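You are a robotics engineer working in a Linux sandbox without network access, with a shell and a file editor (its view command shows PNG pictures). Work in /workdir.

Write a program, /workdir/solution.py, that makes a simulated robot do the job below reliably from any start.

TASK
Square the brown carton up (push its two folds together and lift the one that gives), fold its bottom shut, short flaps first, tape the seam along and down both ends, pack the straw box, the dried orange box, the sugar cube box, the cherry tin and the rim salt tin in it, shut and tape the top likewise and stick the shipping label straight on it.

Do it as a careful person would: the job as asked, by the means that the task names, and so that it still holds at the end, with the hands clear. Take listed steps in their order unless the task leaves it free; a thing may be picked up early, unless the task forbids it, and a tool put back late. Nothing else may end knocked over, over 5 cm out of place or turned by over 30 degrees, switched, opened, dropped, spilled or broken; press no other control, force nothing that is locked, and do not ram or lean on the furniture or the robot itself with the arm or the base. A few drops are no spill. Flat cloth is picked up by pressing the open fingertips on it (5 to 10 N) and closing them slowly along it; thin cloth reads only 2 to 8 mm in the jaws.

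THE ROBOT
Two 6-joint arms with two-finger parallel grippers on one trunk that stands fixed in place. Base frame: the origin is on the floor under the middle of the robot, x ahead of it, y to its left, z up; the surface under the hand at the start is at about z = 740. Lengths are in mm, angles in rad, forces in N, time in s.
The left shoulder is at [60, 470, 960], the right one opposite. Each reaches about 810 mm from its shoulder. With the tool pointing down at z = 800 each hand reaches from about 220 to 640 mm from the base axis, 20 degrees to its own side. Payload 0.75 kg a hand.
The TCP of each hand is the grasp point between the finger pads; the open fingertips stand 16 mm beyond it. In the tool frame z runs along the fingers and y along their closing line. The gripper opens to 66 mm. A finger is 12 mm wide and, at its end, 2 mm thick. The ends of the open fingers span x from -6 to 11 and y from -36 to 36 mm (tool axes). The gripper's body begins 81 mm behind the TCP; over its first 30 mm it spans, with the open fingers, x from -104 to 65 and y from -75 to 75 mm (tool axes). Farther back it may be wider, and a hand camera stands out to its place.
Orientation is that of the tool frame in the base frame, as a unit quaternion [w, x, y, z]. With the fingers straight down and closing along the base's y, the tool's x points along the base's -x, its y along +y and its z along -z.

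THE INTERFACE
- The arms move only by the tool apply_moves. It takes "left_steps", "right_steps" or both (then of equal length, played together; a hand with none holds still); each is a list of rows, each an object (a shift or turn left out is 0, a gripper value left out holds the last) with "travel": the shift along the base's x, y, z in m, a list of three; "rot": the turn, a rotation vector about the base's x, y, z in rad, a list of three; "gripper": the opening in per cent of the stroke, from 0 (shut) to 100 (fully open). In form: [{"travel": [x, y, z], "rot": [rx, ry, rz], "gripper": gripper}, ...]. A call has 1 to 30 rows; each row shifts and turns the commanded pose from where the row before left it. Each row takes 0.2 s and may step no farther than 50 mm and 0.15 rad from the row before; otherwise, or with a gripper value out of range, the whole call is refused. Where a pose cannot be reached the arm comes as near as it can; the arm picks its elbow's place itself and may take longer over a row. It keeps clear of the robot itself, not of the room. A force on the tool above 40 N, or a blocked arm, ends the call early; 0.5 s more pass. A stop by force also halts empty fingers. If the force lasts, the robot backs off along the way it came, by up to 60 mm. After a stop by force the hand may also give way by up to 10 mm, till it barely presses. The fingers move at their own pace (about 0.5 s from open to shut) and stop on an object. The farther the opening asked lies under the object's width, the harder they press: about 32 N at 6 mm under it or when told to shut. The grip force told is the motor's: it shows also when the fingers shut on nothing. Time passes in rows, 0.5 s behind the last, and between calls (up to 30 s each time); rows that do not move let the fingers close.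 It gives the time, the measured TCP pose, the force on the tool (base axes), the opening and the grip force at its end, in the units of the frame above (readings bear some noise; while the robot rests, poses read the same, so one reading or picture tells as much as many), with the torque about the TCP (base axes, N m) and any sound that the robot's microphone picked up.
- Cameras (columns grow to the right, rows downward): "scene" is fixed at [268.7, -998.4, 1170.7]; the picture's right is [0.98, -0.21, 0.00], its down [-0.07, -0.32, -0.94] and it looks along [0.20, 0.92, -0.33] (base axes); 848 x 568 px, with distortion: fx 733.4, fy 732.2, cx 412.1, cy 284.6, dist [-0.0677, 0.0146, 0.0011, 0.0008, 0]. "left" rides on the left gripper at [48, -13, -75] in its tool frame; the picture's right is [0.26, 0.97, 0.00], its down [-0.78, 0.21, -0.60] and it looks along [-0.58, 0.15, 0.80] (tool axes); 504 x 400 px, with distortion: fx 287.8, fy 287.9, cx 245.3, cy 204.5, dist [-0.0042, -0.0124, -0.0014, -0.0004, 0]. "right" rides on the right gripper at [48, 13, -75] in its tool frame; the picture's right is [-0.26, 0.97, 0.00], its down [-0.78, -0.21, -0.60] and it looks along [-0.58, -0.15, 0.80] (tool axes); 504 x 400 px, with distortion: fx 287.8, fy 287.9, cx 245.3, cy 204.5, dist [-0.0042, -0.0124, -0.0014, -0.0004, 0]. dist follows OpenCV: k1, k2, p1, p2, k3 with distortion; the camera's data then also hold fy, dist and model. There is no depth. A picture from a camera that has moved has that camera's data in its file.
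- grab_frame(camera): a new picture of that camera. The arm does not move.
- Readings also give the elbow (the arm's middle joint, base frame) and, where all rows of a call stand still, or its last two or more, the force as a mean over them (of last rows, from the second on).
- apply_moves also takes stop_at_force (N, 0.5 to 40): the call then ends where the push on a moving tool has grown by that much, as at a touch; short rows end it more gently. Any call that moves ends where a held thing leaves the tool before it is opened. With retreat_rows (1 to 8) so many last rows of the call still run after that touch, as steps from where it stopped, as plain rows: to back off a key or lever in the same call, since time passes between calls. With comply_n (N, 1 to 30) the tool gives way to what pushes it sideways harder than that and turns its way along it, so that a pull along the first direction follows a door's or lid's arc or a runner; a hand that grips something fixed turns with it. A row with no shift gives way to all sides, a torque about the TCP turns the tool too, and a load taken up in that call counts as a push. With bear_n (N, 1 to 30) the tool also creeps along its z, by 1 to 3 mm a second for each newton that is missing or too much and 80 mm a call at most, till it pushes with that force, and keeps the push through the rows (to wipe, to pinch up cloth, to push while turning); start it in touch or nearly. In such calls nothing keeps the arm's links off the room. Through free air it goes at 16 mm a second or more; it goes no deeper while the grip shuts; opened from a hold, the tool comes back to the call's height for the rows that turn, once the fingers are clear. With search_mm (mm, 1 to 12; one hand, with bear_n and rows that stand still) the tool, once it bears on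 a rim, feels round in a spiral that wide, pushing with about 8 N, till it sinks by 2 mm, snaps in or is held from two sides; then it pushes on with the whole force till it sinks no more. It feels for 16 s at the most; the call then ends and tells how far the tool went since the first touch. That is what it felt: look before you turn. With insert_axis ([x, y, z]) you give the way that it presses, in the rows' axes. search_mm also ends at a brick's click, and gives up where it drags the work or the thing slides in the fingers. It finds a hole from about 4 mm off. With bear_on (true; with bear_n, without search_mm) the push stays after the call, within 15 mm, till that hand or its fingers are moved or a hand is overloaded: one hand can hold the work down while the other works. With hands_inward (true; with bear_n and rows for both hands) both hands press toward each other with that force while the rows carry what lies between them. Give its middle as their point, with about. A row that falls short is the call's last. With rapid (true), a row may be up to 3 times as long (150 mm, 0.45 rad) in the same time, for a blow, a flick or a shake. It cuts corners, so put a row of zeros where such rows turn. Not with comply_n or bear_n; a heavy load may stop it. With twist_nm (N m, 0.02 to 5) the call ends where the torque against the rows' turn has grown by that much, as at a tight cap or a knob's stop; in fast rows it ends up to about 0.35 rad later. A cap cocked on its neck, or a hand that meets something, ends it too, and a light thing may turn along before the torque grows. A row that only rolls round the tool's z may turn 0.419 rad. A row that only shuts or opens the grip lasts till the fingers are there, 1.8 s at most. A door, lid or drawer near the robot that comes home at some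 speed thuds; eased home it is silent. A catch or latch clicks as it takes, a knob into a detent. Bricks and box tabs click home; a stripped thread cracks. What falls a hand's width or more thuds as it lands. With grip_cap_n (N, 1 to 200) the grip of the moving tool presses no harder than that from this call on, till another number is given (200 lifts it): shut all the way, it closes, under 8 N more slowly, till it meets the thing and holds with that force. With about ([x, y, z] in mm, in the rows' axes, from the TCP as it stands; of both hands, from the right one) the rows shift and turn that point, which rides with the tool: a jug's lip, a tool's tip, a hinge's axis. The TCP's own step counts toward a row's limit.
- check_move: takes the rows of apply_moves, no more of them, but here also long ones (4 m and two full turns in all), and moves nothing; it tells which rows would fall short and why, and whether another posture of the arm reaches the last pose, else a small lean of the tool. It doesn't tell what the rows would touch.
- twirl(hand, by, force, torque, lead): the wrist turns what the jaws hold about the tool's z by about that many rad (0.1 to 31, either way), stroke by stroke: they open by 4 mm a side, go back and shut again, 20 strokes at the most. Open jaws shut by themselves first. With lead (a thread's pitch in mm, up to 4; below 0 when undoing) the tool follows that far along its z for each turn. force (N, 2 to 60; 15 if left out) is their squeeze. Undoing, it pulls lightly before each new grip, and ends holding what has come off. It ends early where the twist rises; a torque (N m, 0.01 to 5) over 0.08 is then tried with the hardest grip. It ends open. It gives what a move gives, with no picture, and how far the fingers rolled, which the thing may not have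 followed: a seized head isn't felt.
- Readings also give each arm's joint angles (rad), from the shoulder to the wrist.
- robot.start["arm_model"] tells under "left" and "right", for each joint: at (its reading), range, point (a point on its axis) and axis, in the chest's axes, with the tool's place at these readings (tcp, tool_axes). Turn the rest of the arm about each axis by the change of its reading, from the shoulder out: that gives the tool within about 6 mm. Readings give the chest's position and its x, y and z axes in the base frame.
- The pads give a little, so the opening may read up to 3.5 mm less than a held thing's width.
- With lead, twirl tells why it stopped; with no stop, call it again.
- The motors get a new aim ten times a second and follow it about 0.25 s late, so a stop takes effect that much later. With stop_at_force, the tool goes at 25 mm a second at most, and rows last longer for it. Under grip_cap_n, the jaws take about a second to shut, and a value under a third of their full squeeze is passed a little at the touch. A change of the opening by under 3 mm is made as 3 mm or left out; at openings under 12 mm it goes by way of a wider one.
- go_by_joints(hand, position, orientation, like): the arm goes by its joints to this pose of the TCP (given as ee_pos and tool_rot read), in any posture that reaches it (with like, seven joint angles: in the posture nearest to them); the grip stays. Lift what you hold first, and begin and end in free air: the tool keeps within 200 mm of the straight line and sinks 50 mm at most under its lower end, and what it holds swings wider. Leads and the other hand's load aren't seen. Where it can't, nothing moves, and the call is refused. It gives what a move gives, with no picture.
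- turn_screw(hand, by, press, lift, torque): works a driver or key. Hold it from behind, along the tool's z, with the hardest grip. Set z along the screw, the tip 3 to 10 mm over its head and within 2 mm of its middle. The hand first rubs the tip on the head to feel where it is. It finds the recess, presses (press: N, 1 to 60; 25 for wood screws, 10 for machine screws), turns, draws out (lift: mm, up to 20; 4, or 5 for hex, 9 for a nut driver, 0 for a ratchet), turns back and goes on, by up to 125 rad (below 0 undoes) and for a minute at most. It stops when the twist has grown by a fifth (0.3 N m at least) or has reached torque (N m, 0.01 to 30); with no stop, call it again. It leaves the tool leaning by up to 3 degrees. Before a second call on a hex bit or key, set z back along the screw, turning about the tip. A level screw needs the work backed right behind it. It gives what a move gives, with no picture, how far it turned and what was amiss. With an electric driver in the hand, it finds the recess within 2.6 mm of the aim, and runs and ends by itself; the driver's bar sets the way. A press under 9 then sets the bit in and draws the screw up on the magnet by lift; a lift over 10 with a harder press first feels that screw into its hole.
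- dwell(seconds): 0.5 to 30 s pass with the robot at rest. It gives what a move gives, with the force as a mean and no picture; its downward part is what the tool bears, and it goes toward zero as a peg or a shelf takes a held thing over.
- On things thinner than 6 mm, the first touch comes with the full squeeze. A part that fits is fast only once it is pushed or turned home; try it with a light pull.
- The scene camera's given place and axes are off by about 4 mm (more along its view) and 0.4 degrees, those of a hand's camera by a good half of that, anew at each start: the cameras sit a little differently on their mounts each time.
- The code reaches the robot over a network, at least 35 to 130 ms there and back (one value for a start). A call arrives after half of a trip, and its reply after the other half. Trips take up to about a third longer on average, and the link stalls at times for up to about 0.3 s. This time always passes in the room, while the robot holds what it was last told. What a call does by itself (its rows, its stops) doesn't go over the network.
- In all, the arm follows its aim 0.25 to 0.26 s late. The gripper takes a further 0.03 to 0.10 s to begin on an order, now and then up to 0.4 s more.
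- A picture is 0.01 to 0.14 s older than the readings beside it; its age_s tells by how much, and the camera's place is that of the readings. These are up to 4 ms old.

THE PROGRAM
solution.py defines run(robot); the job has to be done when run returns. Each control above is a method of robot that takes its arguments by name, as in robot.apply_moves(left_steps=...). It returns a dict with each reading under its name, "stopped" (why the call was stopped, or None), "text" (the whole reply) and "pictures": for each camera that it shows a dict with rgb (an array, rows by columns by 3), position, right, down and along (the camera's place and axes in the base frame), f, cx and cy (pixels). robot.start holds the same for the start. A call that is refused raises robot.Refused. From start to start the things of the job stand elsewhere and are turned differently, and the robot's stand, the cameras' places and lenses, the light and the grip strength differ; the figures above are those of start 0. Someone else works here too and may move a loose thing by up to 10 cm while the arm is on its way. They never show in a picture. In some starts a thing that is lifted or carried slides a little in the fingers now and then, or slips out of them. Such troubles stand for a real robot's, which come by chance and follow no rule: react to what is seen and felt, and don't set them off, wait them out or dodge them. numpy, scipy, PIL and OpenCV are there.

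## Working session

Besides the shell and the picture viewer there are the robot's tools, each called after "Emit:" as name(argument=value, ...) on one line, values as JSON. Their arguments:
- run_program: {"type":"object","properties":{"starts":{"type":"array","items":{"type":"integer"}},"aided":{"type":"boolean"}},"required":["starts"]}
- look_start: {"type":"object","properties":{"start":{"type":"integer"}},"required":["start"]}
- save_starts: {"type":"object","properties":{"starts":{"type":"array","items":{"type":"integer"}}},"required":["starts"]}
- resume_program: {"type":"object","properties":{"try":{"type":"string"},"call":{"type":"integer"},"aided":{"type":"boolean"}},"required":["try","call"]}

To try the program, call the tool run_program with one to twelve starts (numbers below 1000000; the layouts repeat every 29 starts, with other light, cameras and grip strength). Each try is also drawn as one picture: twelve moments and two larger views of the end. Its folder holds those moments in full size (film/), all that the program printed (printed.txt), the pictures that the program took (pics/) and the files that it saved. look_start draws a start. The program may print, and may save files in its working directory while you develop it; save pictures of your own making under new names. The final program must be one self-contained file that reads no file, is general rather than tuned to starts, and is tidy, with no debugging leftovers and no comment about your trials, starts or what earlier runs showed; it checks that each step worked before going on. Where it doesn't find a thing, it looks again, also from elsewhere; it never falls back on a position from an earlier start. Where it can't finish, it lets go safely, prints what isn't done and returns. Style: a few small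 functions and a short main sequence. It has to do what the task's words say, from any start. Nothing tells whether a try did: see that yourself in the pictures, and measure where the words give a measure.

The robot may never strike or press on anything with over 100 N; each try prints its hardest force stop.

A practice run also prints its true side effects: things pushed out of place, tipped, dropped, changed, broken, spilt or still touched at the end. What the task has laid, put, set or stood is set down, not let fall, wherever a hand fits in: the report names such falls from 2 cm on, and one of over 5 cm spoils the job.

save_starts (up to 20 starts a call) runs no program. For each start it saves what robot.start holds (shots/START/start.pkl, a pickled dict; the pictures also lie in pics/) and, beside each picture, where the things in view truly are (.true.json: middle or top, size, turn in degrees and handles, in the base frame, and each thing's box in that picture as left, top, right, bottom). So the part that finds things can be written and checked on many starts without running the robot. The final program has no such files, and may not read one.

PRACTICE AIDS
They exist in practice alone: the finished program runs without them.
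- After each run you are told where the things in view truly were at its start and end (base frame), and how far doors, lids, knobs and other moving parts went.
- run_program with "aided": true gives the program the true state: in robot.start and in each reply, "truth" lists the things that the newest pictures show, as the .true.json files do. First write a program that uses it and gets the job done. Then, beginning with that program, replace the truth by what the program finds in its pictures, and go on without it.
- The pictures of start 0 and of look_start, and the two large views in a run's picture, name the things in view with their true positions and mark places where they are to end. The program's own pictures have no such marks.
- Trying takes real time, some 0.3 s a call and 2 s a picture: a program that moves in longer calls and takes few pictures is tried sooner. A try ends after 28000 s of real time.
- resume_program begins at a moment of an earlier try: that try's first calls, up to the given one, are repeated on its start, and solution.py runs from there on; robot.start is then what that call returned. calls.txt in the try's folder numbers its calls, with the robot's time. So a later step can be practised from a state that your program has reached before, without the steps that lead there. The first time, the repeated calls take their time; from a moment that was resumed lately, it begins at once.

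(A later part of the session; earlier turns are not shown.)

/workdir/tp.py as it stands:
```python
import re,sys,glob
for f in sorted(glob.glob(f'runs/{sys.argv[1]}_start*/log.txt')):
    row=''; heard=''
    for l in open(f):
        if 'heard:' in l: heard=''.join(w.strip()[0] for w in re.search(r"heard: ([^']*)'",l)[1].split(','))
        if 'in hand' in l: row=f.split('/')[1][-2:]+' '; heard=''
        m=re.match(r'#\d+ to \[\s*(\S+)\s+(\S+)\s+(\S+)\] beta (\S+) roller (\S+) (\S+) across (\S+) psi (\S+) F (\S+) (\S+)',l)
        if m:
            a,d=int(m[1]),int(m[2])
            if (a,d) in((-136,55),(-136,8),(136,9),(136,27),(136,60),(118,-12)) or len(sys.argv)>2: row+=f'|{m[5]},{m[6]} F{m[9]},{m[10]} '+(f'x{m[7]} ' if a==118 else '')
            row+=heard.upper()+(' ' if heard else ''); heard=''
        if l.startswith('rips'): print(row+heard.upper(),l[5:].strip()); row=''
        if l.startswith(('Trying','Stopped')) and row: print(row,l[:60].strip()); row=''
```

Emit:
run_program(starts=[59,63,67,75,79,82,83,84,86,65,74,69], aided=true)

```text
start 59: the program ran to its end; ended at 1233 s after 677 calls; force stops 0; side effects: none; picture: runs/097_start59/film.png
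truly, at the start (base frame, mm): brown carton middle [451.0, 125.0, 742.0], turned -85.0 degrees; straw box middle [344.0, 435.0, 753.0], turned 115.0 degrees; brown carton inside top [406.0, 122.0, 828.0], turned -85.0 degrees; dried orange box middle [456.0, 326.0, 757.0], turned -49.0 degrees; sugar cube box middle [693.0, 246.0, 755.0], turned -20.0 degrees; cherry tin middle [456.0, 544.0, 760.0], turned -50.0 degrees; rim salt tin middle [583.0, 333.0, 754.0], turned 156.0 degrees; shipping label middle [454.0, -432.0, 815.0], turned -88.0 degrees; brown carton back bottom flap middle [371.0, -51.0, 752.0], turned to 0.0 degrees (shut 90.0, open 0.0); brown carton right bottom flap middle [377.0, -86.0, 745.0], turned to -0.0 degrees (shut 90.0, open 0.0); brown carton back wall middle [464.0, -44.0, 752.0], turned to 178.0 degrees (shut 90.0, open 0.0); brown carton right wall middle [467.0, -79.0, 745.0], turned to 2.0 degrees (shut 90.0, open 0.0); brown carton front bottom flap middle [357.0, 118.0, 742.0], turned to 0.0 degrees (shut 90.0, open 0.0); brown carton left bottom flap middle [358.0, 153.0, 749.0], turned to 0.0 degrees (shut 90.0, open 0.0); brown carton back top flap middle [558.0, -36.0, 752.0], turned to 0.0 degrees (shut 90.0, open 0.0); brown carton left wall middle [448.0, 160.0, 749.0], turned to 2.0 degrees (shut 90.0, open 0.0)
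truly, at the end (base frame, mm): brown carton middle [345.0, -129.0, 792.0], turned 149.0 degrees; shipping label middle [346.0, -76.0, 845.0], turned 58.0 degrees; label feeder middle [481.0, -432.0, 777.0], turned -88.0 degrees; grooved post middle [343.0, -665.0, 797.0], turned 0.0 degrees; pink star pane middle [430.0, -710.0, 799.0], turned -90.0 degrees; brown carton front top flap middle [367.0, -91.0, 843.0], turned to 90.2 degrees (shut 90.0, open 0.0); grooved post middle [345.0, -753.0, 797.0], turned -90.0 degrees; mirror pane middle [475.0, -710.0, 799.0], turned -90.0 degrees; light bar middle [262.0, -715.0, 748.0], turned -90.0 degrees
truly, parts that move: brown carton back bottom flap turns from 90 (shut) to 0 (open) degrees: 0 at the start, -0.1 to 90.3 on the way, 90 at the end; brown carton right bottom flap turns from 90 (shut) to 0 (open) degrees: -0 at the start, -0 to 128.3 on the way, 89.7 at the end; brown carton back wall turns from 90 (shut) to 0 (open) degrees: 178 at the start, 45 to 178 on the way, 92.3 at the end; brown carton right wall turns from 90 (shut) to 0 (open) degrees: 2 at the start, 2 to 135 on the way, 87.7 at the end; brown carton front bottom flap turns from 90 (shut) to 0 (open) degrees: 0 at the start, -0.6 to 90.3 on the way, 90 at the end; brown carton left bottom flap turns from 90 (shut) to 0 (open) degrees: 0 at the start, 0 to 125.6 on the way, 89.7 at the end; brown carton back top flap turns from 90 (shut) to 0 (open) degrees: 0 at the start, 0 to 90.3 on the way, 89.9 at the end; brown carton left wall turns from 90 (shut) to 0 (open) degrees: 2 at the start, 2 to 135 on the way, 87.7 at the end
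label off by 3.462983241693354 1.2284216361484244
The carton is packed, taped and labelled. ['taped2 at call 586']

start 63: the program ran to its end; ended at 1119 s after 649 calls; force stops 0; side effects: none; picture: runs/097_start63/film.png
truly, at the start (base frame, mm): brown carton middle [356.0, 146.0, 742.0], turned -75.0 degrees; straw box middle [459.0, 477.0, 753.0], turned -103.0 degrees; brown carton inside top [313.0, 134.0, 828.0], turned -75.0 degrees; dried orange box middle [324.0, 514.0, 757.0], turned 129.0 degrees; sugar cube box middle [519.0, 285.0, 755.0], turned 87.0 degrees; cherry tin middle [316.0, 348.0, 760.0], turned -109.0 degrees; rim salt tin middle [555.0, 379.0, 754.0], turned 66.0 degrees; shipping label middle [616.0, -415.0, 815.0], turned -103.0 degrees; brown carton back bottom flap middle [311.0, -43.0, 752.0], turned to 0.0 degrees (shut 90.0, open 0.0); brown carton front bottom flap middle [265.0, 121.0, 742.0], turned to 0.0 degrees (shut 90.0, open 0.0); brown carton right bottom flap middle [324.0, -75.0, 745.0], turned to -0.0 degrees (shut 90.0, open 0.0); brown carton back wall middle [401.0, -17.0, 752.0], turned to 178.0 degrees (shut 90.0, open 0.0); brown carton left bottom flap middle [260.0, 156.0, 749.0], turned to 0.0 degrees (shut 90.0, open 0.0); brown carton right wall middle [411.0, -52.0, 745.0], turned to 2.0 degrees (shut 90.0, open 0.0); brown carton left wall middle [346.0, 180.0, 749.0], turned to 2.0 degrees (shut 90.0, open 0.0); brown carton back top flap middle [492.0, 8.0, 752.0], turned to 0.0 degrees (shut 90.0, open 0.0)
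truly, at the end (base frame, mm): brown carton middle [340.0, -82.0, 792.0], turned 156.0 degrees; shipping label middle [338.0, -31.0, 845.0], turned 66.0 degrees; grooved post middle [293.0, -665.0, 797.0], turned 0.0 degrees; pink star pane middle [380.0, -710.0, 799.0], turned -90.0 degrees; mirror pane middle [425.0, -710.0, 799.0], turned -90.0 degrees; grooved post middle [295.0, -753.0, 797.0], turned -90.0 degrees; blue star pane middle [470.0, -710.0, 799.0], turned -90.0 degrees
truly, parts that move: brown carton back bottom flap turns from 90 (shut) to 0 (open) degrees: 0 at the start, -0.7 to 90.3 on the way, 90 at the end; brown carton front bottom flap turns from 90 (shut) to 0 (open) degrees: 0 at the start, -0.1 to 90.3 on the way, 90 at the end; brown carton right bottom flap turns from 90 (shut) to 0 (open) degrees: -0 at the start, -0 to 130.2 on the way, 89.7 at the end; brown carton back wall turns from 90 (shut) to 0 (open) degrees: 178 at the start, 45 to 178 on the way, 92.3 at the end; brown carton left bottom flap turns from 90 (shut) to 0 (open) degrees: 0 at the start, 0 to 126.5 on the way, 89.7 at the end; brown carton right wall turns from 90 (shut) to 0 (open) degrees: 2 at the start, 2 to 135 on the way, 87.7 at the end; brown carton left wall turns from 90 (shut) to 0 (open) degrees: 2 at the start, 2 to 135 on the way, 87.7 at the end; brown carton back top flap turns from 90 (shut) to 0 (open) degrees: 0 at the start, -1.1 to 90.3 on the way, 89.9 at the end
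label off by 5.326401135039706 0.08364114077501016
The carton is packed, taped and labelled. ['taped2 at call 554']

start 67: the program ran to its end; ended at 562 s after 313 calls; force stops 0; side effects: none; picture: runs/097_start67/film.png
truly, at the start (base frame, mm): brown carton middle [525.0, 185.0, 742.0], turned -90.0 degrees; straw box middle [383.0, 546.0, 753.0], turned -90.0 degrees; brown carton inside top [480.0, 185.0, 828.0], turned -90.0 degrees; dried orange box middle [704.0, 212.0, 757.0], turned -93.0 degrees; sugar cube box middle [499.0, 435.0, 755.0], turned 97.0 degrees; cherry tin middle [638.0, 438.0, 760.0], turned 84.0 degrees; rim salt tin middle [607.0, 576.0, 754.0], turned 11.0 degrees; shipping label middle [615.0, -355.0, 815.0], turned -90.0 degrees; brown carton back bottom flap middle [431.0, 15.0, 752.0], turned to 0.0 degrees (shut 90.0, open 0.0); brown carton right bottom flap middle [435.0, -20.0, 745.0], turned to -0.0 degrees (shut 90.0, open 0.0); brown carton left bottom flap middle [435.0, 220.0, 749.0], turned to 0.0 degrees (shut 90.0, open 0.0); brown carton back wall middle [525.0, 15.0, 752.0], turned to 178.0 degrees (shut 90.0, open 0.0); brown carton front bottom flap middle [431.0, 185.0, 742.0], turned to 0.0 degrees (shut 90.0, open 0.0); brown carton left wall middle [525.0, 220.0, 749.0], turned to 2.0 degrees (shut 90.0, open 0.0); brown carton back top flap middle [619.0, 15.0, 752.0], turned to 0.0 degrees (shut 90.0, open 0.0); brown carton left top flap middle [615.0, 220.0, 749.0], turned to 0.0 degrees (shut 90.0, open 0.0)
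truly, at the end (base frame, mm): brown carton middle [382.0, -57.0, 876.0], turned -32.0 degrees; straw box middle [383.0, 546.0, 753.0], turned -90.0 degrees; dried orange box middle [719.0, 169.0, 757.0], turned -97.0 degrees; sugar cube box middle [499.0, 435.0, 755.0], turned 97.0 degrees; cherry tin middle [638.0, 438.0, 760.0], turned 84.0 degrees; rim salt tin middle [607.0, 576.0, 754.0], turned 11.0 degrees; shipping label middle [615.0, -355.0, 815.0], turned -90.0 degrees; grooved post middle [393.0, -615.0, 797.0], turned 0.0 degrees; grooved post middle [395.0, -703.0, 797.0], turned -90.0 degrees; pink star pane middle [480.0, -660.0, 799.0], turned -90.0 degrees; light bar middle [312.0, -665.0, 748.0], turned -90.0 degrees; brown carton left wall middle [327.0, 79.0, 876.0], turned to 87.8 degrees (shut 90.0, open 0.0); brown carton left bottom flap middle [363.0, 55.0, 924.0], turned to 88.9 degrees (shut 90.0, open 0.0); mirror pane middle [525.0, -660.0, 799.0], turned -90.0 degrees; brown carton back bottom flap middle [461.0, 58.0, 953.0], turned to 53.3 degrees (shut 90.0, open 0.0); brown carton front bottom flap middle [401.0, -27.0, 953.0], turned to 53.3 degrees (shut 90.0, open 0.0)
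truly, parts that move: brown carton back bottom flap turns from 90 (shut) to 0 (open) degrees: 0 at the start, 0 to 90.3 on the way, 53.3 at the end; brown carton right bottom flap turns from 90 (shut) to 0 (open) degrees: -0 at the start, -0 to 123.5 on the way, 88.9 at the end; brown carton left bottom flap turns from 90 (shut) to 0 (open) degrees: 0 at the start, -1 to 124.3 on the way, 88.9 at the end; brown carton back wall turns from 90 (shut) to 0 (open) degrees: 178 at the start, 45 to 178 on the way, 92.2 at the end; brown carton front bottom flap turns from 90 (shut) to 0 (open) degrees: 0 at the start, -1 to 90.3 on the way, 53.3 at the end; brown carton left wall turns from 90 (shut) to 0 (open) degrees: 2 at the start, 2 to 135 on the way, 87.8 at the end; brown carton back top flap turns from 90 (shut) to 0 (open) degrees: 0 at the start, -0.5 to 1.9 on the way, 1.9 at the end; brown carton left top flap turns from 90 (shut) to 0 (open) degrees: 0 at the start, 0 to 0 on the way, -0 at the end
Trying again, as the dried orange box is out of reach.
Trying again, as the right arm cannot reach [ 545.  -60. 1127.].
Trying again, as the right arm cannot reach [ 442.   20. 1034.].
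Stopped, as the right arm cannot reach [ 442.   22. 1034.]. Not done: shutting and taping the bottom; turning  ['gun at call 263']

start 75: the program ran to its end; ended at 1243 s after 724 calls; force stops 0; side effects: none; picture: runs/097_start75/film.png
truly, at the start (base frame, mm): brown carton middle [448.0, 111.0, 742.0], turned -108.0 degrees; straw box middle [476.0, 555.0, 753.0], turned -27.0 degrees; brown carton inside top [405.0, 125.0, 828.0], turned -108.0 degrees; dried orange box middle [336.0, 322.0, 757.0], turned -80.0 degrees; sugar cube box middle [629.0, 339.0, 755.0], turned 85.0 degrees; cherry tin middle [355.0, 502.0, 760.0], turned -154.0 degrees; rim salt tin middle [518.0, 297.0, 754.0], turned -115.0 degrees; shipping label middle [478.0, -448.0, 815.0], turned -82.0 degrees; brown carton back bottom flap middle [307.0, -22.0, 752.0], turned to 0.0 degrees (shut 90.0, open 0.0); brown carton right bottom flap middle [300.0, -57.0, 745.0], turned to -0.0 degrees (shut 90.0, open 0.0); brown carton back wall middle [396.0, -51.0, 752.0], turned to 178.0 degrees (shut 90.0, open 0.0); brown carton front bottom flap middle [359.0, 140.0, 742.0], turned to 0.0 degrees (shut 90.0, open 0.0); brown carton left bottom flap middle [373.0, 172.0, 749.0], turned to 0.0 degrees (shut 90.0, open 0.0); brown carton back top flap middle [486.0, -79.0, 752.0], turned to 0.0 degrees (shut 90.0, open 0.0); brown carton left wall middle [459.0, 145.0, 749.0], turned to 2.0 degrees (shut 90.0, open 0.0); brown carton front top flap middle [537.0, 83.0, 742.0], turned to 0.0 degrees (shut 90.0, open 0.0)
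truly, at the end (base frame, mm): brown carton middle [352.0, -81.0, 792.0], turned 154.0 degrees; shipping label middle [351.0, -27.0, 845.0], turned 63.0 degrees; grooved post middle [293.0, -665.0, 797.0], turned 0.0 degrees; label feeder middle [504.0, -445.0, 777.0], turned -82.0 degrees; pink star pane middle [380.0, -710.0, 799.0], turned -90.0 degrees; mirror pane middle [425.0, -710.0, 799.0], turned -90.0 degrees; grooved post middle [295.0, -753.0, 797.0], turned -90.0 degrees; blue star pane middle [470.0, -710.0, 799.0], turned -90.0 degrees
truly, parts that move: brown carton back bottom flap turns from 90 (shut) to 0 (open) degrees: 0 at the start, -0.2 to 90.3 on the way, 90 at the end; brown carton right bottom flap turns from 90 (shut) to 0 (open) degrees: -0 at the start, -0 to 125.8 on the way, 89.7 at the end; brown carton back wall turns from 90 (shut) to 0 (open) degrees: 178 at the start, 45 to 178 on the way, 92.2 at the end; brown carton front bottom flap turns from 90 (shut) to 0 (open) degrees: 0 at the start, 0 to 90.3 on the way, 90 at the end; brown carton left bottom flap turns from 90 (shut) to 0 (open) degrees: 0 at the start, 0 to 127.1 on the way, 89.7 at the end; brown carton back top flap turns from 90 (shut) to 0 (open) degrees: 0 at the start, -4 to 90.3 on the way, 89.9 at the end; brown carton left wall turns from 90 (shut) to 0 (open) degrees: 2 at the start, 2 to 135 on the way, 87.8 at the end; brown carton front top flap turns from 90 (shut) to 0 (open) degrees: 0 at the start, -1.1 to 90.3 on the way, 90.2 at the end
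Trying again, as the fingers missed the rim salt tin.
Trying again, as a long flap did not stay shut.
label off by 4.012069647302353 0.45184533175260705
The carton is packed, taped and labelled. ['taped2 at call 627']

start 79: the program ran to its end; ended at 1172 s after 666 calls; force stops 0; side effects: none; picture: runs/097_start79/film.png
truly, at the start (base frame, mm): brown carton middle [404.0, 54.0, 742.0], turned -90.0 degrees; straw box middle [319.0, 462.0, 753.0], turned -79.0 degrees; brown carton inside top [360.0, 53.0, 828.0], turned -90.0 degrees; dried orange box middle [388.0, 313.0, 757.0], turned -78.0 degrees; sugar cube box middle [501.0, 246.0, 755.0], turned -27.0 degrees; cherry tin middle [443.0, 514.0, 760.0], turned 111.0 degrees; rim salt tin middle [536.0, 415.0, 754.0], turned 68.0 degrees; shipping label middle [502.0, -482.0, 815.0], turned -116.0 degrees; brown carton back bottom flap middle [311.0, -116.0, 752.0], turned to 0.0 degrees (shut 90.0, open 0.0); brown carton front bottom flap middle [310.0, 53.0, 742.0], turned to 0.0 degrees (shut 90.0, open 0.0); brown carton left bottom flap middle [314.0, 89.0, 749.0], turned to 0.0 degrees (shut 90.0, open 0.0); brown carton right bottom flap middle [315.0, -152.0, 745.0], turned to -0.0 degrees (shut 90.0, open 0.0); brown carton back wall middle [404.0, -116.0, 752.0], turned to 178.0 degrees (shut 90.0, open 0.0); brown carton left wall middle [404.0, 89.0, 749.0], turned to 2.0 degrees (shut 90.0, open 0.0); brown carton back top flap middle [498.0, -116.0, 752.0], turned to 0.0 degrees (shut 90.0, open 0.0); brown carton front top flap middle [498.0, 54.0, 742.0], turned to 0.0 degrees (shut 90.0, open 0.0)
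truly, at the end (base frame, mm): brown carton middle [371.0, -125.0, 792.0], turned 152.0 degrees; shipping label middle [368.0, -73.0, 845.0], turned 62.0 degrees; label feeder middle [526.0, -493.0, 777.0], turned -116.0 degrees; grooved post middle [293.0, -715.0, 797.0], turned 0.0 degrees; red tape gun middle [522.0, -291.0, 769.0], turned -12.0 degrees; brown carton front top flap middle [391.0, -87.0, 843.0], turned to 90.2 degrees (shut 90.0, open 0.0); pink star pane middle [380.0, -760.0, 799.0], turned -90.0 degrees
truly, parts that move: brown carton back bottom flap turns from 90 (shut) to 0 (open) degrees: 0 at the start, -0.6 to 90.3 on the way, 90 at the end; brown carton front bottom flap turns from 90 (shut) to 0 (open) degrees: 0 at the start, -0.5 to 90.3 on the way, 90 at the end; brown carton left bottom flap turns from 90 (shut) to 0 (open) degrees: 0 at the start, 0 to 129.9 on the way, 89.7 at the end; brown carton right bottom flap turns from 90 (shut) to 0 (open) degrees: -0 at the start, -0 to 129.2 on the way, 89.7 at the end; brown carton back wall turns from 90 (shut) to 0 (open) degrees: 178 at the start, 45 to 178 on the way, 92.3 at the end; brown carton left wall turns from 90 (shut) to 0 (open) degrees: 2 at the start, 2 to 135 on the way, 87.7 at the end; brown carton back top flap turns from 90 (shut) to 0 (open) degrees: 0 at the start, 0 to 90.4 on the way, 89.9 at the end; brown carton front top flap turns from 90 (shut) to 0 (open) degrees: 0 at the start, -0.8 to 90.3 on the way, 90.2 at the end
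label off by 1.0174201767502382 0.4633811742113045
The carton is packed, taped and labelled. ['taped2 at call 571']

start 82: the program ran to its end; ended at 1089 s after 629 calls; force stops 0; side effects: none; picture: runs/097_start82/film.png
truly, at the start (base frame, mm): brown carton middle [393.0, 115.0, 742.0], turned -87.0 degrees; straw box middle [299.0, 346.0, 753.0], turned 110.0 degrees; brown carton inside top [349.0, 113.0, 828.0], turned -87.0 degrees; dried orange box middle [446.0, 407.0, 757.0], turned 95.0 degrees; sugar cube box middle [438.0, 298.0, 755.0], turned 8.0 degrees; cherry tin middle [335.0, 516.0, 760.0], turned 77.0 degrees; rim salt tin middle [480.0, 502.0, 754.0], turned -155.0 degrees; shipping label middle [411.0, -461.0, 815.0], turned -61.0 degrees; brown carton back bottom flap middle [307.0, -59.0, 752.0], turned to 0.0 degrees (shut 90.0, open 0.0); brown carton front bottom flap middle [299.0, 110.0, 742.0], turned to 0.0 degrees (shut 90.0, open 0.0); brown carton left bottom flap middle [302.0, 146.0, 749.0], turned to 0.0 degrees (shut 90.0, open 0.0); brown carton back wall middle [401.0, -55.0, 752.0], turned to 178.0 degrees (shut 90.0, open 0.0); brown carton left wall middle [392.0, 150.0, 749.0], turned to 2.0 degrees (shut 90.0, open 0.0); brown carton back top flap middle [494.0, -51.0, 752.0], turned to 0.0 degrees (shut 90.0, open 0.0); brown carton front top flap middle [487.0, 119.0, 742.0], turned to 0.0 degrees (shut 90.0, open 0.0); brown carton left top flap middle [481.0, 154.0, 749.0], turned to 0.0 degrees (shut 90.0, open 0.0)
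truly, at the end (base frame, mm): brown carton middle [368.0, -110.0, 792.0], turned 154.0 degrees; shipping label middle [353.0, -46.0, 845.0], turned 63.0 degrees; label feeder middle [434.0, -449.0, 777.0], turned -61.0 degrees; grooved post middle [293.0, -665.0, 797.0], turned 0.0 degrees; pink star pane middle [380.0, -710.0, 799.0], turned -90.0 degrees; red tape gun middle [436.0, -250.0, 769.0], turned 9.0 degrees; mirror pane middle [425.0, -710.0, 799.0], turned -90.0 degrees; grooved post middle [295.0, -753.0, 797.0], turned -90.0 degrees; blue star pane middle [470.0, -710.0, 799.0], turned -90.0 degrees; light bar middle [212.0, -715.0, 748.0], turned -90.0 degrees
truly, parts that move: brown carton back bottom flap turns from 90 (shut) to 0 (open) degrees: 0 at the start, -0.3 to 90.3 on the way, 90 at the end; brown carton front bottom flap turns from 90 (shut) to 0 (open) degrees: 0 at the start, 0 to 90.3 on the way, 90 at the end; brown carton left bottom flap turns from 90 (shut) to 0 (open) degrees: 0 at the start, 0 to 129.2 on the way, 89.7 at the end; brown carton back wall turns from 90 (shut) to 0 (open) degrees: 178 at the start, 45 to 178 on the way, 92.3 at the end; brown carton left wall turns from 90 (shut) to 0 (open) degrees: 2 at the start, 2 to 135 on the way, 87.7 at the end; brown carton back top flap turns from 90 (shut) to 0 (open) degrees: 0 at the start, -0.9 to 90.3 on the way, 90.1 at the end; brown carton front top flap turns from 90 (shut) to 0 (open) degrees: 0 at the start, -1.3 to 90.3 on the way, 90.2 at the end; brown carton left top flap turns from 90 (shut) to 0 (open) degrees: 0 at the start, -1.6 to 131.4 on the way, 89.9 at the end
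label off by 8.677793368408132 0.8935583927086044
The carton is packed, taped and labelled. ['taped2 at call 543']

start 83: the program ran to its end; ended at 1441 s after 806 calls; force stops 1, the hardest at 50 N; side effects: none; picture: runs/097_start83/film.png
truly, at the start (base frame, mm): brown carton middle [413.0, 125.0, 742.0], turned -75.0 degrees; straw box middle [312.0, 435.0, 753.0], turned -122.0 degrees; brown carton inside top [370.0, 114.0, 828.0], turned -75.0 degrees; dried orange box middle [461.0, 357.0, 757.0], turned -136.0 degrees; sugar cube box middle [615.0, 323.0, 755.0], turned -10.0 degrees; cherry tin middle [451.0, 519.0, 760.0], turned -59.0 degrees; rim salt tin middle [593.0, 458.0, 754.0], turned 82.0 degrees; shipping label middle [558.0, -450.0, 815.0], turned -80.0 degrees; brown carton back bottom flap middle [366.0, -63.0, 752.0], turned to 0.0 degrees (shut 90.0, open 0.0); brown carton front bottom flap middle [322.0, 101.0, 742.0], turned to 0.0 degrees (shut 90.0, open 0.0); brown carton left bottom flap middle [317.0, 136.0, 749.0], turned to 0.0 degrees (shut 90.0, open 0.0); brown carton back wall middle [456.0, -39.0, 752.0], turned to 178.0 degrees (shut 90.0, open 0.0); brown carton left wall middle [404.0, 159.0, 749.0], turned to 2.0 degrees (shut 90.0, open 0.0); brown carton back top flap middle [547.0, -15.0, 752.0], turned to 0.0 degrees (shut 90.0, open 0.0); brown carton front top flap middle [504.0, 149.0, 742.0], turned to 0.0 degrees (shut 90.0, open 0.0); brown carton left top flap middle [491.0, 182.0, 749.0], turned to 0.0 degrees (shut 90.0, open 0.0)
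truly, at the end (base frame, mm): brown carton middle [377.0, -106.0, 792.0], turned 151.0 degrees; shipping label middle [378.0, -51.0, 845.0], turned 59.0 degrees; grooved post middle [293.0, -665.0, 797.0], turned 0.0 degrees; pink star pane middle [380.0, -710.0, 799.0], turned -90.0 degrees; mirror pane middle [425.0, -710.0, 799.0], turned -90.0 degrees; label feeder middle [583.0, -446.0, 777.0], turned -80.0 degrees; grooved post middle [295.0, -753.0, 797.0], turned -90.0 degrees; blue star pane middle [470.0, -710.0, 799.0], turned -90.0 degrees
truly, parts that move: brown carton back bottom flap turns from 90 (shut) to 0 (open) degrees: 0 at the start, -0.2 to 90.3 on the way, 90 at the end; brown carton front bottom flap turns from 90 (shut) to 0 (open) degrees: 0 at the start, -0.7 to 90.3 on the way, 90 at the end; brown carton left bottom flap turns from 90 (shut) to 0 (open) degrees: 0 at the start, 0 to 126.6 on the way, 89.7 at the end; brown carton back wall turns from 90 (shut) to 0 (open) degrees: 178 at the start, 45 to 178 on the way, 92.3 at the end; brown carton left wall turns from 90 (shut) to 0 (open) degrees: 2 at the start, 2 to 135 on the way, 87.7 at the end; brown carton back top flap turns from 90 (shut) to 0 (open) degrees: 0 at the start, -0.2 to 90.3 on the way, 89.9 at the end; brown carton front top flap turns from 90 (shut) to 0 (open) degrees: 0 at the start, -0.8 to 90.3 on the way, 90.2 at the end; brown carton left top flap turns from 90 (shut) to 0 (open) degrees: 0 at the start, -1.6 to 127.5 on the way, 89.9 at the end
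Trying again, as the carton's folds did not give.
Trying again, as the carton's folds did not give.
Trying again, as a move was cut short (stopped in row 3 (left hand): the force on the tool passed its limit at
Trying again, as too little tape stuck to the seam.
label off by 5.190611168881787 1.1354047245208323
The carton is packed, taped and labelled. ['taped2 at call 716']

start 84: the program ran to its end; ended at 1136 s after 628 calls; force stops 0; side effects: none; picture: runs/097_start84/film.png
truly, at the start (base frame, mm): brown carton middle [405.0, 15.0, 742.0], turned -104.0 degrees; straw box middle [358.0, 253.0, 753.0], turned 58.0 degrees; brown carton inside top [361.0, 26.0, 828.0], turned -104.0 degrees; dried orange box middle [547.0, 423.0, 757.0], turned 72.0 degrees; sugar cube box middle [471.0, 248.0, 755.0], turned 136.0 degrees; cherry tin middle [355.0, 371.0, 760.0], turned 2.0 degrees; rim salt tin middle [643.0, 206.0, 754.0], turned 165.0 degrees; shipping label middle [538.0, -546.0, 815.0], turned -57.0 degrees; brown carton back wall middle [363.0, -150.0, 752.0], turned to 178.0 degrees (shut 90.0, open 0.0); brown carton back bottom flap middle [272.0, -127.0, 752.0], turned to 0.0 degrees (shut 90.0, open 0.0); brown carton left bottom flap middle [326.0, 71.0, 749.0], turned to 0.0 degrees (shut 90.0, open 0.0); brown carton back top flap middle [454.0, -173.0, 752.0], turned to 0.0 degrees (shut 90.0, open 0.0); brown carton left wall middle [413.0, 49.0, 749.0], turned to 2.0 degrees (shut 90.0, open 0.0); brown carton front bottom flap middle [314.0, 38.0, 742.0], turned to 0.0 degrees (shut 90.0, open 0.0); brown carton front top flap middle [495.0, -8.0, 742.0], turned to 0.0 degrees (shut 90.0, open 0.0); brown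 carton left top flap middle [500.0, 27.0, 749.0], turned to 0.0 degrees (shut 90.0, open 0.0)
truly, at the end (base frame, mm): brown carton middle [371.0, -145.0, 792.0], turned 149.0 degrees; shipping label middle [538.0, -546.0, 815.0], turned -57.0 degrees; red tape gun middle [512.0, -333.0, 769.0], turned -3.0 degrees; brown carton front top flap middle [393.0, -107.0, 843.0], turned to 90.1 degrees (shut 90.0, open 0.0); label feeder middle [560.0, -532.0, 777.0], turned -57.0 degrees; grooved post middle [293.0, -765.0, 797.0], turned 0.0 degrees
truly, parts that move: brown carton back wall turns from 90 (shut) to 0 (open) degrees: 178 at the start, 45 to 178 on the way, 92.2 at the end; brown carton back bottom flap turns from 90 (shut) to 0 (open) degrees: 0 at the start, 0 to 90.3 on the way, 90 at the end; brown carton left bottom flap turns from 90 (shut) to 0 (open) degrees: 0 at the start, 0 to 126.3 on the way, 89.7 at the end; brown carton back top flap turns from 90 (shut) to 0 (open) degrees: 0 at the start, 0 to 90.3 on the way, 90.3 at the end; brown carton left wall turns from 90 (shut) to 0 (open) degrees: 2 at the start, 2 to 135 on the way, 87.8 at the end; brown carton front bottom flap turns from 90 (shut) to 0 (open) degrees: 0 at the start, 0 to 90.3 on the way, 90 at the end; brown carton front top flap turns from 90 (shut) to 0 (open) degrees: 0 at the start, -0.3 to 90.3 on the way, 90.1 at the end; brown carton left top flap turns from 90 (shut) to 0 (open) degrees: 0 at the start, -1.7 to 129 on the way, 90 at the end
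Trying again, as the pictures of the flat carton do not agree.
Trying again, as the right arm cannot reach [ 468. -516.  963.].
Trying again, as the right arm cannot reach [ 474. -515.  971.].
Stopped, as the right arm cannot reach [ 457. -515.  961.]. Not done: sticking the label on. ['taped2 at call 599']

start 86: the program ran to its end; ended at 1135 s after 646 calls; force stops 2, the hardest at 49 N; side effects: none; picture: runs/097_start86/film.png
truly, at the start (base frame, mm): brown carton middle [375.0, 70.0, 742.0], turned -83.0 degrees; straw box middle [310.0, 404.0, 753.0], turned -107.0 degrees; brown carton inside top [331.0, 65.0, 828.0], turned -83.0 degrees; dried orange box middle [596.0, 450.0, 757.0], turned -164.0 degrees; sugar cube box middle [529.0, 263.0, 755.0], turned -141.0 degrees; cherry tin middle [415.0, 267.0, 760.0], turned 74.0 degrees; rim salt tin middle [483.0, 357.0, 754.0], turned 39.0 degrees; shipping label middle [496.0, -475.0, 815.0], turned -118.0 degrees; brown carton back wall middle [396.0, -98.0, 752.0], turned to 178.0 degrees (shut 90.0, open 0.0); brown carton left wall middle [371.0, 105.0, 749.0], turned to 2.0 degrees (shut 90.0, open 0.0); brown carton front bottom flap middle [282.0, 59.0, 742.0], turned to 0.0 degrees (shut 90.0, open 0.0); brown carton back bottom flap middle [303.0, -110.0, 752.0], turned to 0.0 degrees (shut 90.0, open 0.0); brown carton left bottom flap middle [281.0, 94.0, 749.0], turned to 0.0 degrees (shut 90.0, open 0.0); brown carton front top flap middle [468.0, 82.0, 742.0], turned to 0.0 degrees (shut 90.0, open 0.0); brown carton back top flap middle [489.0, -87.0, 752.0], turned to 0.0 degrees (shut 90.0, open 0.0); brown carton left top flap middle [460.0, 116.0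, 749.0], turned to 0.0 degrees (shut 90.0, open 0.0)
truly, at the end (base frame, mm): brown carton middle [381.0, -154.0, 792.0], turned 158.0 degrees; shipping label middle [374.0, -102.0, 845.0], turned 67.0 degrees; label feeder middle [519.0, -487.0, 777.0], turned -118.0 degrees; red tape gun middle [422.0, -275.0, 769.0], turned -1.0 degrees; grooved post middle [293.0, -715.0, 797.0], turned 0.0 degrees; brown carton front top flap middle [397.0, -114.0, 843.0], turned to 90.2 degrees (shut 90.0, open 0.0); pink star pane middle [380.0, -760.0, 799.0], turned -90.0 degrees
truly, parts that move: brown carton back wall turns from 90 (shut) to 0 (open) degrees: 178 at the start, 45 to 178 on the way, 92.3 at the end; brown carton left wall turns from 90 (shut) to 0 (open) degrees: 2 at the start, 2 to 135 on the way, 87.7 at the end; brown carton front bottom flap turns from 90 (shut) to 0 (open) degrees: 0 at the start, -0.4 to 90.3 on the way, 90 at the end; brown carton back bottom flap turns from 90 (shut) to 0 (open) degrees: 0 at the start, -0.2 to 90.3 on the way, 90 at the end; brown carton left bottom flap turns from 90 (shut) to 0 (open) degrees: 0 at the start, 0 to 125.1 on the way, 89.7 at the end; brown carton front top flap turns from 90 (shut) to 0 (open) degrees: 0 at the start, -0.4 to 90.3 on the way, 90.2 at the end; brown carton back top flap turns from 90 (shut) to 0 (open) degrees: 0 at the start, -0.6 to 90.3 on the way, 89.9 at the end; brown carton left top flap turns from 90 (shut) to 0 (open) degrees: 0 at the start, 0 to 130.9 on the way, 90 at the end
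Trying again, as a move was cut short (stopped in row 1 (right hand): the force on the tool passed its limit a
Trying again, as a move was cut short (stopped in row 1 (right hand): the force on the tool passed its limit a
label off by 3.2500137318814497 0.5329058270865327
The carton is packed, taped and labelled. ['taped2 at call 554']

start 65: the program ran to its end; ended at 1159 s after 659 calls; force stops 0; side effects: none; picture: runs/097_start65/film.png
truly, at the start (base frame, mm): brown carton middle [375.0, 85.0, 742.0], turned -90.0 degrees; straw box middle [373.0, 295.0, 753.0], turned -73.0 degrees; brown carton inside top [330.0, 85.0, 828.0], turned -90.0 degrees; dried orange box middle [563.0, 410.0, 757.0], turned 2.0 degrees; sugar cube box middle [282.0, 295.0, 755.0], turned -86.0 degrees; cherry tin middle [282.0, 475.0, 760.0], turned 135.0 degrees; rim salt tin middle [442.0, 471.0, 754.0], turned -36.0 degrees; shipping label middle [465.0, -455.0, 815.0], turned -90.0 degrees; brown carton front bottom flap middle [281.0, 85.0, 742.0], turned to 0.0 degrees (shut 90.0, open 0.0); brown carton left bottom flap middle [285.0, 120.0, 749.0], turned to 0.0 degrees (shut 90.0, open 0.0); brown carton back bottom flap middle [281.0, -85.0, 752.0], turned to 0.0 degrees (shut 90.0, open 0.0); brown carton left wall middle [375.0, 120.0, 749.0], turned to 2.0 degrees (shut 90.0, open 0.0); brown carton back wall middle [375.0, -85.0, 752.0], turned to 178.0 degrees (shut 90.0, open 0.0); brown carton front top flap middle [469.0, 85.0, 742.0], turned to 0.0 degrees (shut 90.0, open 0.0); brown carton left top flap middle [465.0, 120.0, 749.0], turned to 0.0 degrees (shut 90.0, open 0.0); brown carton back top flap middle [469.0,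 -85.0, 752.0], turned to 0.0 degrees (shut 90.0, open 0.0)
truly, at the end (base frame, mm): brown carton middle [359.0, -142.0, 792.0], turned 147.0 degrees; shipping label middle [358.0, -86.0, 845.0], turned 56.0 degrees; label feeder middle [491.0, -455.0, 777.0], turned -90.0 degrees; red tape gun middle [417.0, -314.0, 769.0], turned 5.0 degrees; grooved post middle [243.0, -715.0, 797.0], turned 0.0 degrees; brown carton front top flap middle [383.0, -106.0, 843.0], turned to 90.2 degrees (shut 90.0, open 0.0); pink star pane middle [330.0, -760.0, 799.0], turned -90.0 degrees; mirror pane middle [375.0, -760.0, 799.0], turned -90.0 degrees
truly, parts that move: brown carton front bottom flap turns from 90 (shut) to 0 (open) degrees: 0 at the start, -0.7 to 90.3 on the way, 90 at the end; brown carton left bottom flap turns from 90 (shut) to 0 (open) degrees: 0 at the start, 0 to 125 on the way, 89.7 at the end; brown carton back bottom flap turns from 90 (shut) to 0 (open) degrees: 0 at the start, -0.2 to 90.3 on the way, 90 at the end; brown carton left wall turns from 90 (shut) to 0 (open) degrees: 2 at the start, 2 to 135 on the way, 87.7 at the end; brown carton back wall turns from 90 (shut) to 0 (open) degrees: 178 at the start, 45 to 178 on the way, 92.3 at the end; brown carton front top flap turns from 90 (shut) to 0 (open) degrees: 0 at the start, -0.9 to 90.3 on the way, 90.2 at the end; brown carton left top flap turns from 90 (shut) to 0 (open) degrees: 0 at the start, 0 to 130.4 on the way, 89.9 at the end; brown carton back top flap turns from 90 (shut) to 0 (open) degrees: 0 at the start, -0.6 to 90.3 on the way, 89.9 at the end
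label off by 2.2403412534435505 0.3287799551043687
The carton is packed, taped and labelled. ['taped2 at call 560']

start 74: the program ran to its end; ended at 1165 s after 670 calls; force stops 0; side effects: none; picture: runs/097_start74/film.png
truly, at the start (base frame, mm): brown carton middle [395.0, 58.0, 742.0], turned -93.0 degrees; straw box middle [354.0, 527.0, 753.0], turned -168.0 degrees; brown carton inside top [351.0, 60.0, 828.0], turned -93.0 degrees; dried orange box middle [498.0, 527.0, 757.0], turned -91.0 degrees; sugar cube box middle [434.0, 272.0, 755.0], turned -102.0 degrees; cherry tin middle [314.0, 348.0, 760.0], turned 148.0 degrees; rim salt tin middle [511.0, 336.0, 754.0], turned 175.0 degrees; shipping label middle [390.0, -481.0, 815.0], turned -124.0 degrees; brown carton back wall middle [385.0, -112.0, 752.0], turned to 178.0 degrees (shut 90.0, open 0.0); brown carton back bottom flap middle [292.0, -107.0, 752.0], turned to 0.0 degrees (shut 90.0, open 0.0); brown carton front bottom flap middle [302.0, 63.0, 742.0], turned to 0.0 degrees (shut 90.0, open 0.0); brown carton left wall middle [397.0, 93.0, 749.0], turned to 2.0 degrees (shut 90.0, open 0.0); brown carton left bottom flap middle [308.0, 98.0, 749.0], turned to 0.0 degrees (shut 90.0, open 0.0); brown carton right wall middle [383.0, -147.0, 745.0], turned to 2.0 degrees (shut 90.0, open 0.0); brown carton right bottom flap middle [294.0, -142.0, 745.0], turned to -0.0 degrees (shut 90.0, open 0.0); brown carton back top flap middle [479.0, -118.0, 752.0], turned to 0.0 degrees (shut 90.0, open 0.0)
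truly, at the end (base frame, mm): brown carton middle [361.0, -143.0, 792.0], turned 148.0 degrees; shipping label middle [364.0, -90.0, 845.0], turned 58.0 degrees; label feeder middle [411.0, -496.0, 777.0], turned -124.0 degrees; red tape gun middle [468.0, -306.0, 769.0], turned 3.0 degrees; brown carton front top flap middle [384.0, -107.0, 843.0], turned to 90.2 degrees (shut 90.0, open 0.0); pink star pane middle [330.0, -760.0, 799.0], turned -90.0 degrees; mirror pane middle [375.0, -760.0, 799.0], turned -90.0 degrees
truly, parts that move: brown carton back wall turns from 90 (shut) to 0 (open) degrees: 178 at the start, 45 to 178 on the way, 92.2 at the end; brown carton back bottom flap turns from 90 (shut) to 0 (open) degrees: 0 at the start, 0 to 90.3 on the way, 90 at the end; brown carton front bottom flap turns from 90 (shut) to 0 (open) degrees: 0 at the start, -0.6 to 90.3 on the way, 90 at the end; brown carton left wall turns from 90 (shut) to 0 (open) degrees: 2 at the start, 2 to 135 on the way, 87.8 at the end; brown carton left bottom flap turns from 90 (shut) to 0 (open) degrees: 0 at the start, 0 to 123.1 on the way, 89.7 at the end; brown carton right wall turns from 90 (shut) to 0 (open) degrees: 2 at the start, 2 to 135 on the way, 87.8 at the end; brown carton right bottom flap turns from 90 (shut) to 0 (open) degrees: -0 at the start, -0 to 125.3 on the way, 89.7 at the end; brown carton back top flap turns from 90 (shut) to 0 (open) degrees: 0 at the start, -0.1 to 90.3 on the way, 89.9 at the end
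Trying again, as the carton's folds did not give.
label off by 7.154946718655086 0.6082379830278096
The carton is packed, taped and labelled. ['taped2 at call 580']

start 69: the program ran to its end; ended at 1194 s after 674 calls; force stops 0; side effects: none; picture: runs/097_start69/film.png
truly, at the start (base frame, mm): brown carton middle [357.0, 11.0, 742.0], turned -63.0 degrees; straw box middle [314.0, 294.0, 753.0], turned 51.0 degrees; brown carton inside top [317.0, -9.0, 828.0], turned -63.0 degrees; dried orange box middle [441.0, 288.0, 757.0], turned -171.0 degrees; sugar cube box middle [576.0, 175.0, 755.0], turned 166.0 degrees; cherry tin middle [422.0, 422.0, 760.0], turned -68.0 degrees; rim salt tin middle [553.0, 364.0, 754.0], turned -127.0 degrees; shipping label middle [564.0, -554.0, 815.0], turned -58.0 degrees; brown carton left wall middle [341.0, 43.0, 749.0], turned to 2.0 degrees (shut 90.0, open 0.0); brown carton front bottom flap middle [273.0, -31.0, 742.0], turned to 0.0 degrees (shut 90.0, open 0.0); brown carton left bottom flap middle [261.0, 2.0, 749.0], turned to 0.0 degrees (shut 90.0, open 0.0); brown carton back wall middle [433.0, -140.0, 752.0], turned to 178.0 degrees (shut 90.0, open 0.0); brown carton back bottom flap middle [350.0, -183.0, 752.0], turned to 0.0 degrees (shut 90.0, open 0.0); brown carton left top flap middle [421.0, 83.0, 749.0], turned to 0.0 degrees (shut 90.0, open 0.0); brown carton front top flap middle [441.0, 54.0, 742.0], turned to 0.0 degrees (shut 90.0, open 0.0); brown carton back top flap middle [517.0, -98.0, 752.0], turned to 0.0 degrees (shut 90.0, open 0.0)
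truly, at the end (base frame, mm): brown carton middle [369.0, -151.0, 792.0], turned 147.0 degrees; shipping label middle [372.0, -98.0, 845.0], turned 56.0 degrees; red tape gun middle [466.0, -335.0, 769.0], turned 1.0 degrees; brown carton front top flap middle [392.0, -115.0, 843.0], turned to 90.1 degrees (shut 90.0, open 0.0); grooved post middle [293.0, -765.0, 797.0], turned 0.0 degrees
truly, parts that move: brown carton left wall turns from 90 (shut) to 0 (open) degrees: 2 at the start, 2 to 135 on the way, 87.7 at the end; brown carton front bottom flap turns from 90 (shut) to 0 (open) degrees: 0 at the start, -0.2 to 90.3 on the way, 90 at the end; brown carton left bottom flap turns from 90 (shut) to 0 (open) degrees: 0 at the start, 0 to 126.2 on the way, 89.7 at the end; brown carton back wall turns from 90 (shut) to 0 (open) degrees: 178 at the start, 45 to 178 on the way, 92.3 at the end; brown carton back bottom flap turns from 90 (shut) to 0 (open) degrees: 0 at the start, -3.8 to 90.3 on the way, 90 at the end; brown carton left top flap turns from 90 (shut) to 0 (open) degrees: 0 at the start, 0 to 128.9 on the way, 89.9 at the end; brown carton front top flap turns from 90 (shut) to 0 (open) degrees: 0 at the start, -0.2 to 90.3 on the way, 90.1 at the end; brown carton back top flap turns from 90 (shut) to 0 (open) degrees: 0 at the start, 0 to 90.3 on the way, 89.9 at the end
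Trying again, as the fingers missed the sugar cube box.
label off by 4.175959357424955 0.8814680938253573
The carton is packed, taped and labelled. ['taped2 at call 584']
```

```bash
cd /workdir; python3 tp.py 097 | cut -c1-200; cat tv.py; for s in 67 84 83 86 75 69 74; do echo "--- $s"; grep -n "Trying\|Stopped\|>>" runs/097_start$s/log.txt | grep -v "heard" | cut -c1-230 | head -12; done
```

```text
59 |-138,60 F-10,-1 |-138,6 F1,-10 R R R |115,-10 F-11,-4 x3 RRRR |134,10 F20,0 R |135,11 F19,-0 |135,30 F10,-6 R |134,58 F7,0 R S [1, 6, 3] True
59 |-139,67 F-10,-5 |-137,20 F-6,-11 RSR R R |106,-12 F-8,0 x-2 RRRR |136,17 F17,-4 R |136,17 F16,-5 |137,42 F14,-8 R |135,67 F8,1 SR S  [2, 6, 3] True
63 |-142,56 F-11,0 |-141,3 F1,-10 R R R |111,-11 F-6,-0 x0 RRRR |130,8 F8,-5 R |130,8 F9,-5 |130,31 F7,-7 R |131,61 F7,1 R S [1, 6, 3] True
63 |-142,64 F-11,-4 R |-140,16 F-5,-10 SR R R |101,-11 F-8,0 x1 RRRR |131,22 F7,-7 R |133,23 F8,-6 |132,43 F13,-5 R |132,72 F8,1 SR S  [2, 6, 3] True
65 |-139,58 F-11,-4 |-140,8 F-5,-10 R R R |110,-11 F-10,-2 x2 RRRRR |135,14 F15,-4 R |136,14 F15,-4 |134,32 F16,-4 R |135,62 F7,2 R S [1, 7, 3] True
65 |-139,61 F-10,-4 R |-138,14 F-4,-11 SR R R |108,-12 F-8,2 x-8 RRRRR |134,13 F15,-4 R |135,13 F16,-5 |136,38 F7,-8 R |136,66 F8,1 RSR S  [2, 7, 4] True
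67 |-143,52 F-8,-4 R |-139,-2 F5,-11  Trying again, as the right arm cannot reach [ 545.  -60. 112
69 |-143,55 F-10,-2 |-143,9 F-6,-11 R R R |106,-12 F-9,-2 x1 RRRRR |129,9 F15,-3 R |129,10 F14,-2 |129,32 F16,-3 R |130,62 F7,2 R S [1, 7, 3] True
69 |-143,58 F-8,-8 |-141,12 F-4,-11 RSR R R |104,-12 F-7,1 x0 RRRR |130,12 F12,-6 R |129,12 F14,-6 |131,33 F14,-6 R |131,61 F10,1 RSR S  [2, 6, 4] True
74 |-135,58 F-9,-4 |-136,14 F-4,-11 R R R |112,-12 F-9,-4 x-0 RRRRR |138,9 F14,-2 R |137,8 F13,-2 |138,34 F11,-4 R |137,60 F8,2 R S [1, 7, 3] True
74 |-135,58 F-11,-5 R |-134,14 F-4,-11 SR R R |112,-11 F-8,-0 x-2 RRRRR |136,8 F14,-4 R |136,8 F14,-4 |140,36 F8,-7 R |137,63 F8,1 RSR S  [2, 7, 4] True
75 |-140,60 F-10,-5 |-139,14 F-3,-10 R R R |109,-12 F-7,-0 x-3 RRRR |131,11 F8,-7 R |133,12 F8,-7 |133,36 F12,-5 R |132,64 F7,0 R S [1, 6, 3] True
75 |-142,59 F-12,-6 R |-140,13 F-6,-12 SR R R |112,-11 F-7,1 x-4 RRRRR |133,15 F14,-5 R |134,16 F12,-6 |133,38 F14,-8 R |132,61 F8,1 RSR S  [2, 7, 4] True
79 |-147,60 F-12,-1 |-147,9 F2,-10 |-149,60 F-8,-6 |-147,5 F1,-10 R R |100,-11 F-7,-2 x-6 RRRR |125,22 F13,-3 R |124,22 F11,-4 |124,43 F12,-6 |125,76 F5,-0 R S [1, 5, 2] True
79 |-147,59 F-10,-6 |-146,14 F-4,-10 |-146,66 F-9,-6 R |-148,19 F-6,-11 SR R R |99,-12 F-7,-0 x-8 RRRR |125,22 F9,-6 R |125,22 F8,-6 |126,42 F12,-7 |126,69 F7,1 RSR S [2, 6, 3] True
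82 |-140,58 F-11,-2 |-141,10 F-3,-11 R R R |109,-11 F-10,-2 x-2 RRRR |131,9 F8,-6 R |132,10 F7,-6 |131,34 F9,-7 R |132,61 F7,1 R S [1, 6, 3] True
82 |-140,57 F-10,-6 |-142,12 F-5,-11 RSR R R |107,-12 F-7,1 x-4 RRRRR |131,8 F13,-5 R |130,8 F12,-6 |133,34 F13,-7 R |132,62 F6,0 RSR S  [2, 7, 4] True
83 |-145,57 F-10,-3 |-144,6 F-1,-9 R R R |107,-11 F-9,-3 x-2 RRRR |129,17 F12,-4 R |130,18 F7,-7 |130,37 F16,-4 |128,64 F5,1 R S [1, 6, 2] True
83 |-144,61 F-9,-7 |-145,14 F-5,-10 |-142,64 F-10,-6 R |-145,18 F-5,-11 SR |98,-11 F-8,-2 x-27 S  Trying again, as too little tape stuck to the seam.
83 |-143,63 F-9,-7 |-144,18 F-4,-10 R SR R |103,-12 F-8,0 x-4 RRRRR |128,9 F12,-4 R |128,9 F12,-5 |128,35 F8,-7 R |129,65 F7,1 RSR S  [3, 7, 4] True
84 |-141,58 F-9,-4 |-141,8 F-0,-11 R R R |111,-11 F-8,-2 x-6 RRRR |133,12 F10,-5 R |133,12 F9,-5 |133,35 F15,-5 R |131,62 F7,2 R S [1, 6, 3] True
84 |-141,61 F-11,-4 R |-141,14 F-4,-10 SR R R |110,-11 F-8,1 x-8 RRRRR |131,9 F12,-4 R |131,8 F11,-6 |134,33 F12,-8 R |133,61 F7,2 RSR S  [2, 7, 4] True
86 |-142,58 F-12,-4 |-141,12 F-6,-11 R R R |107,-11 F-6,-0 x-1 RRRR |133,13 F12,-4 R |132,13 F11,-5 |133,36 F12,-5 R |132,65 F6,2 R S [1, 6, 3] True
86 |-140,60 F-13,-6 R |-141,15 F-5,-11 SR R R |104,-11 F-5,0 x-1 RRRR |131,15 F12,-7 R |133,16 F12,-6 |133,37 F12,-7 R |132,65 F8,1 RSR S  [2, 6, 4] True
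# tv.py run_start... : ortho views of the end walls and the seam after each taping
from dev import *
from steps import *
import glob,re
rows=[]
for r in sys.argv[1:]:
    L=open(f'runs/{r}/log.txt').read().split('\n'); ims=[]
    for i,l in enumerate(L):
        if l.startswith('== mark taped'):
            m=re.match(r'#(\d+) located \[\s*(\S+)\s+(\S+)\s+([\d.]+)\s*\] (\S+)',L[i-1]); n=int(m[1]); C=standing(float(m[2]),float(m[3]),float(m[5]),float(m[4])-TABLE)
            fs=[f for f in sorted(glob.glob(f'runs/{r}/p_*.pkl')) if n-3<=int(re.search(r'p_(\d+)',f)[1])<=n]
            V={f.split('_')[-1][:-4]:load(f) for f in fs}
            def o(v,fr,ur,vr): return ortho(v,C@fr,ur,vr,s=1.6,grid=1000)
            a=o(V['left'],pose((123.6,0,ON_BOTTOM),np.column_stack([Y,Z,X])),(-50,50),(-100,10))
            b=o(V['right'],pose((-123.6,0,ON_BOTTOM),np.column_stack([-Y,Z,-X])),(-50,50),(-100,10))
            c=o(V['left'],pose((0,0,ON_BOTTOM)),(-130,130),(-55,55))
            cv2.putText(c,r[-2:],(5,170),0,.6,(255,255,255),2); ims.append(np.hstack([b,c,a]))
    rows+=ims
sheet(rows,2)
--- 67
11:Trying again, as the dried orange box is out of reach.
100:Trying again, as the right arm cannot reach [ 545.  -60. 1127.].
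103:Trying again, as the right arm cannot reach [ 442.   20. 1034.].
106:Stopped, as the right arm cannot reach [ 442.   22. 1034.]. Not done: shutting and taping the bottom; turning the carton upright; packing the five things; shutting and taping the top; sticking the label on.
--- 84
2:Trying again, as the pictures of the flat carton do not agree.
248:Trying again, as the right arm cannot reach [ 468. -516.  963.].
251:Trying again, as the right arm cannot reach [ 474. -515.  971.].
254:Stopped, as the right arm cannot reach [ 457. -515.  961.]. Not done: sticking the label on.
--- 83
19:Trying again, as the carton's folds did not give.
27:Trying again, as the carton's folds did not give.
144:  #331 >> ['stopped in row 3 (left hand): the force on the tool passed its limit at 50 N (the readings are from after the stop); the commanded pose is now the measured one']
145:Trying again, as a move was cut short (stopped in row 3 (left hand): the force on the tool passed its limit at 50 N (the readings are from after the stop); the commanded pose is now the measured one).
248:Trying again, as too little tape stuck to the seam.
249:  #599 >> ["left hand out of reach, approached as far as the arm can: row 1 (row 1: the arm can't take that pose from this posture; short by 0.0 mm and 0.07 rad)"]
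--- 86
114:  #258 >> ['stopped in row 1 (right hand): the force on the tool passed its limit at 47 N (the readings are from after the stop); the commanded pose is now the measured one']
115:Trying again, as a move was cut short (stopped in row 1 (right hand): the force on the tool passed its limit at 47 N (the readings are from after the stop); the commanded pose is now the measured one).
117:  #271 >> ['stopped in row 1 (right hand): the force on the tool passed its limit at 49 N (the readings are from after the stop); the commanded pose is now the measured one']
118:Trying again, as a move was cut short (stopped in row 1 (right hand): the force on the tool passed its limit at 49 N (the readings are from after the stop); the commanded pose is now the measured one).
--- 75
19:Trying again, as the fingers missed the rim salt tin.
82:Trying again, as a long flap did not stay shut.
--- 69
150:Trying again, as the fingers missed the sugar cube box.
--- 74
25:Trying again, as the carton's folds did not give.
```

```bash
cd /workdir && grep -h -o "heard: [^']*" runs/097_start*/log.txt | sed 's/heard: //' | tr ',' '\n' | sed 's/^ //' | sort | uniq -c; python3 tv.py 097_start59 097_start63 097_start79 097_start83 097_start86 097_start74
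```

```text
    247 rip
     47 snap
```

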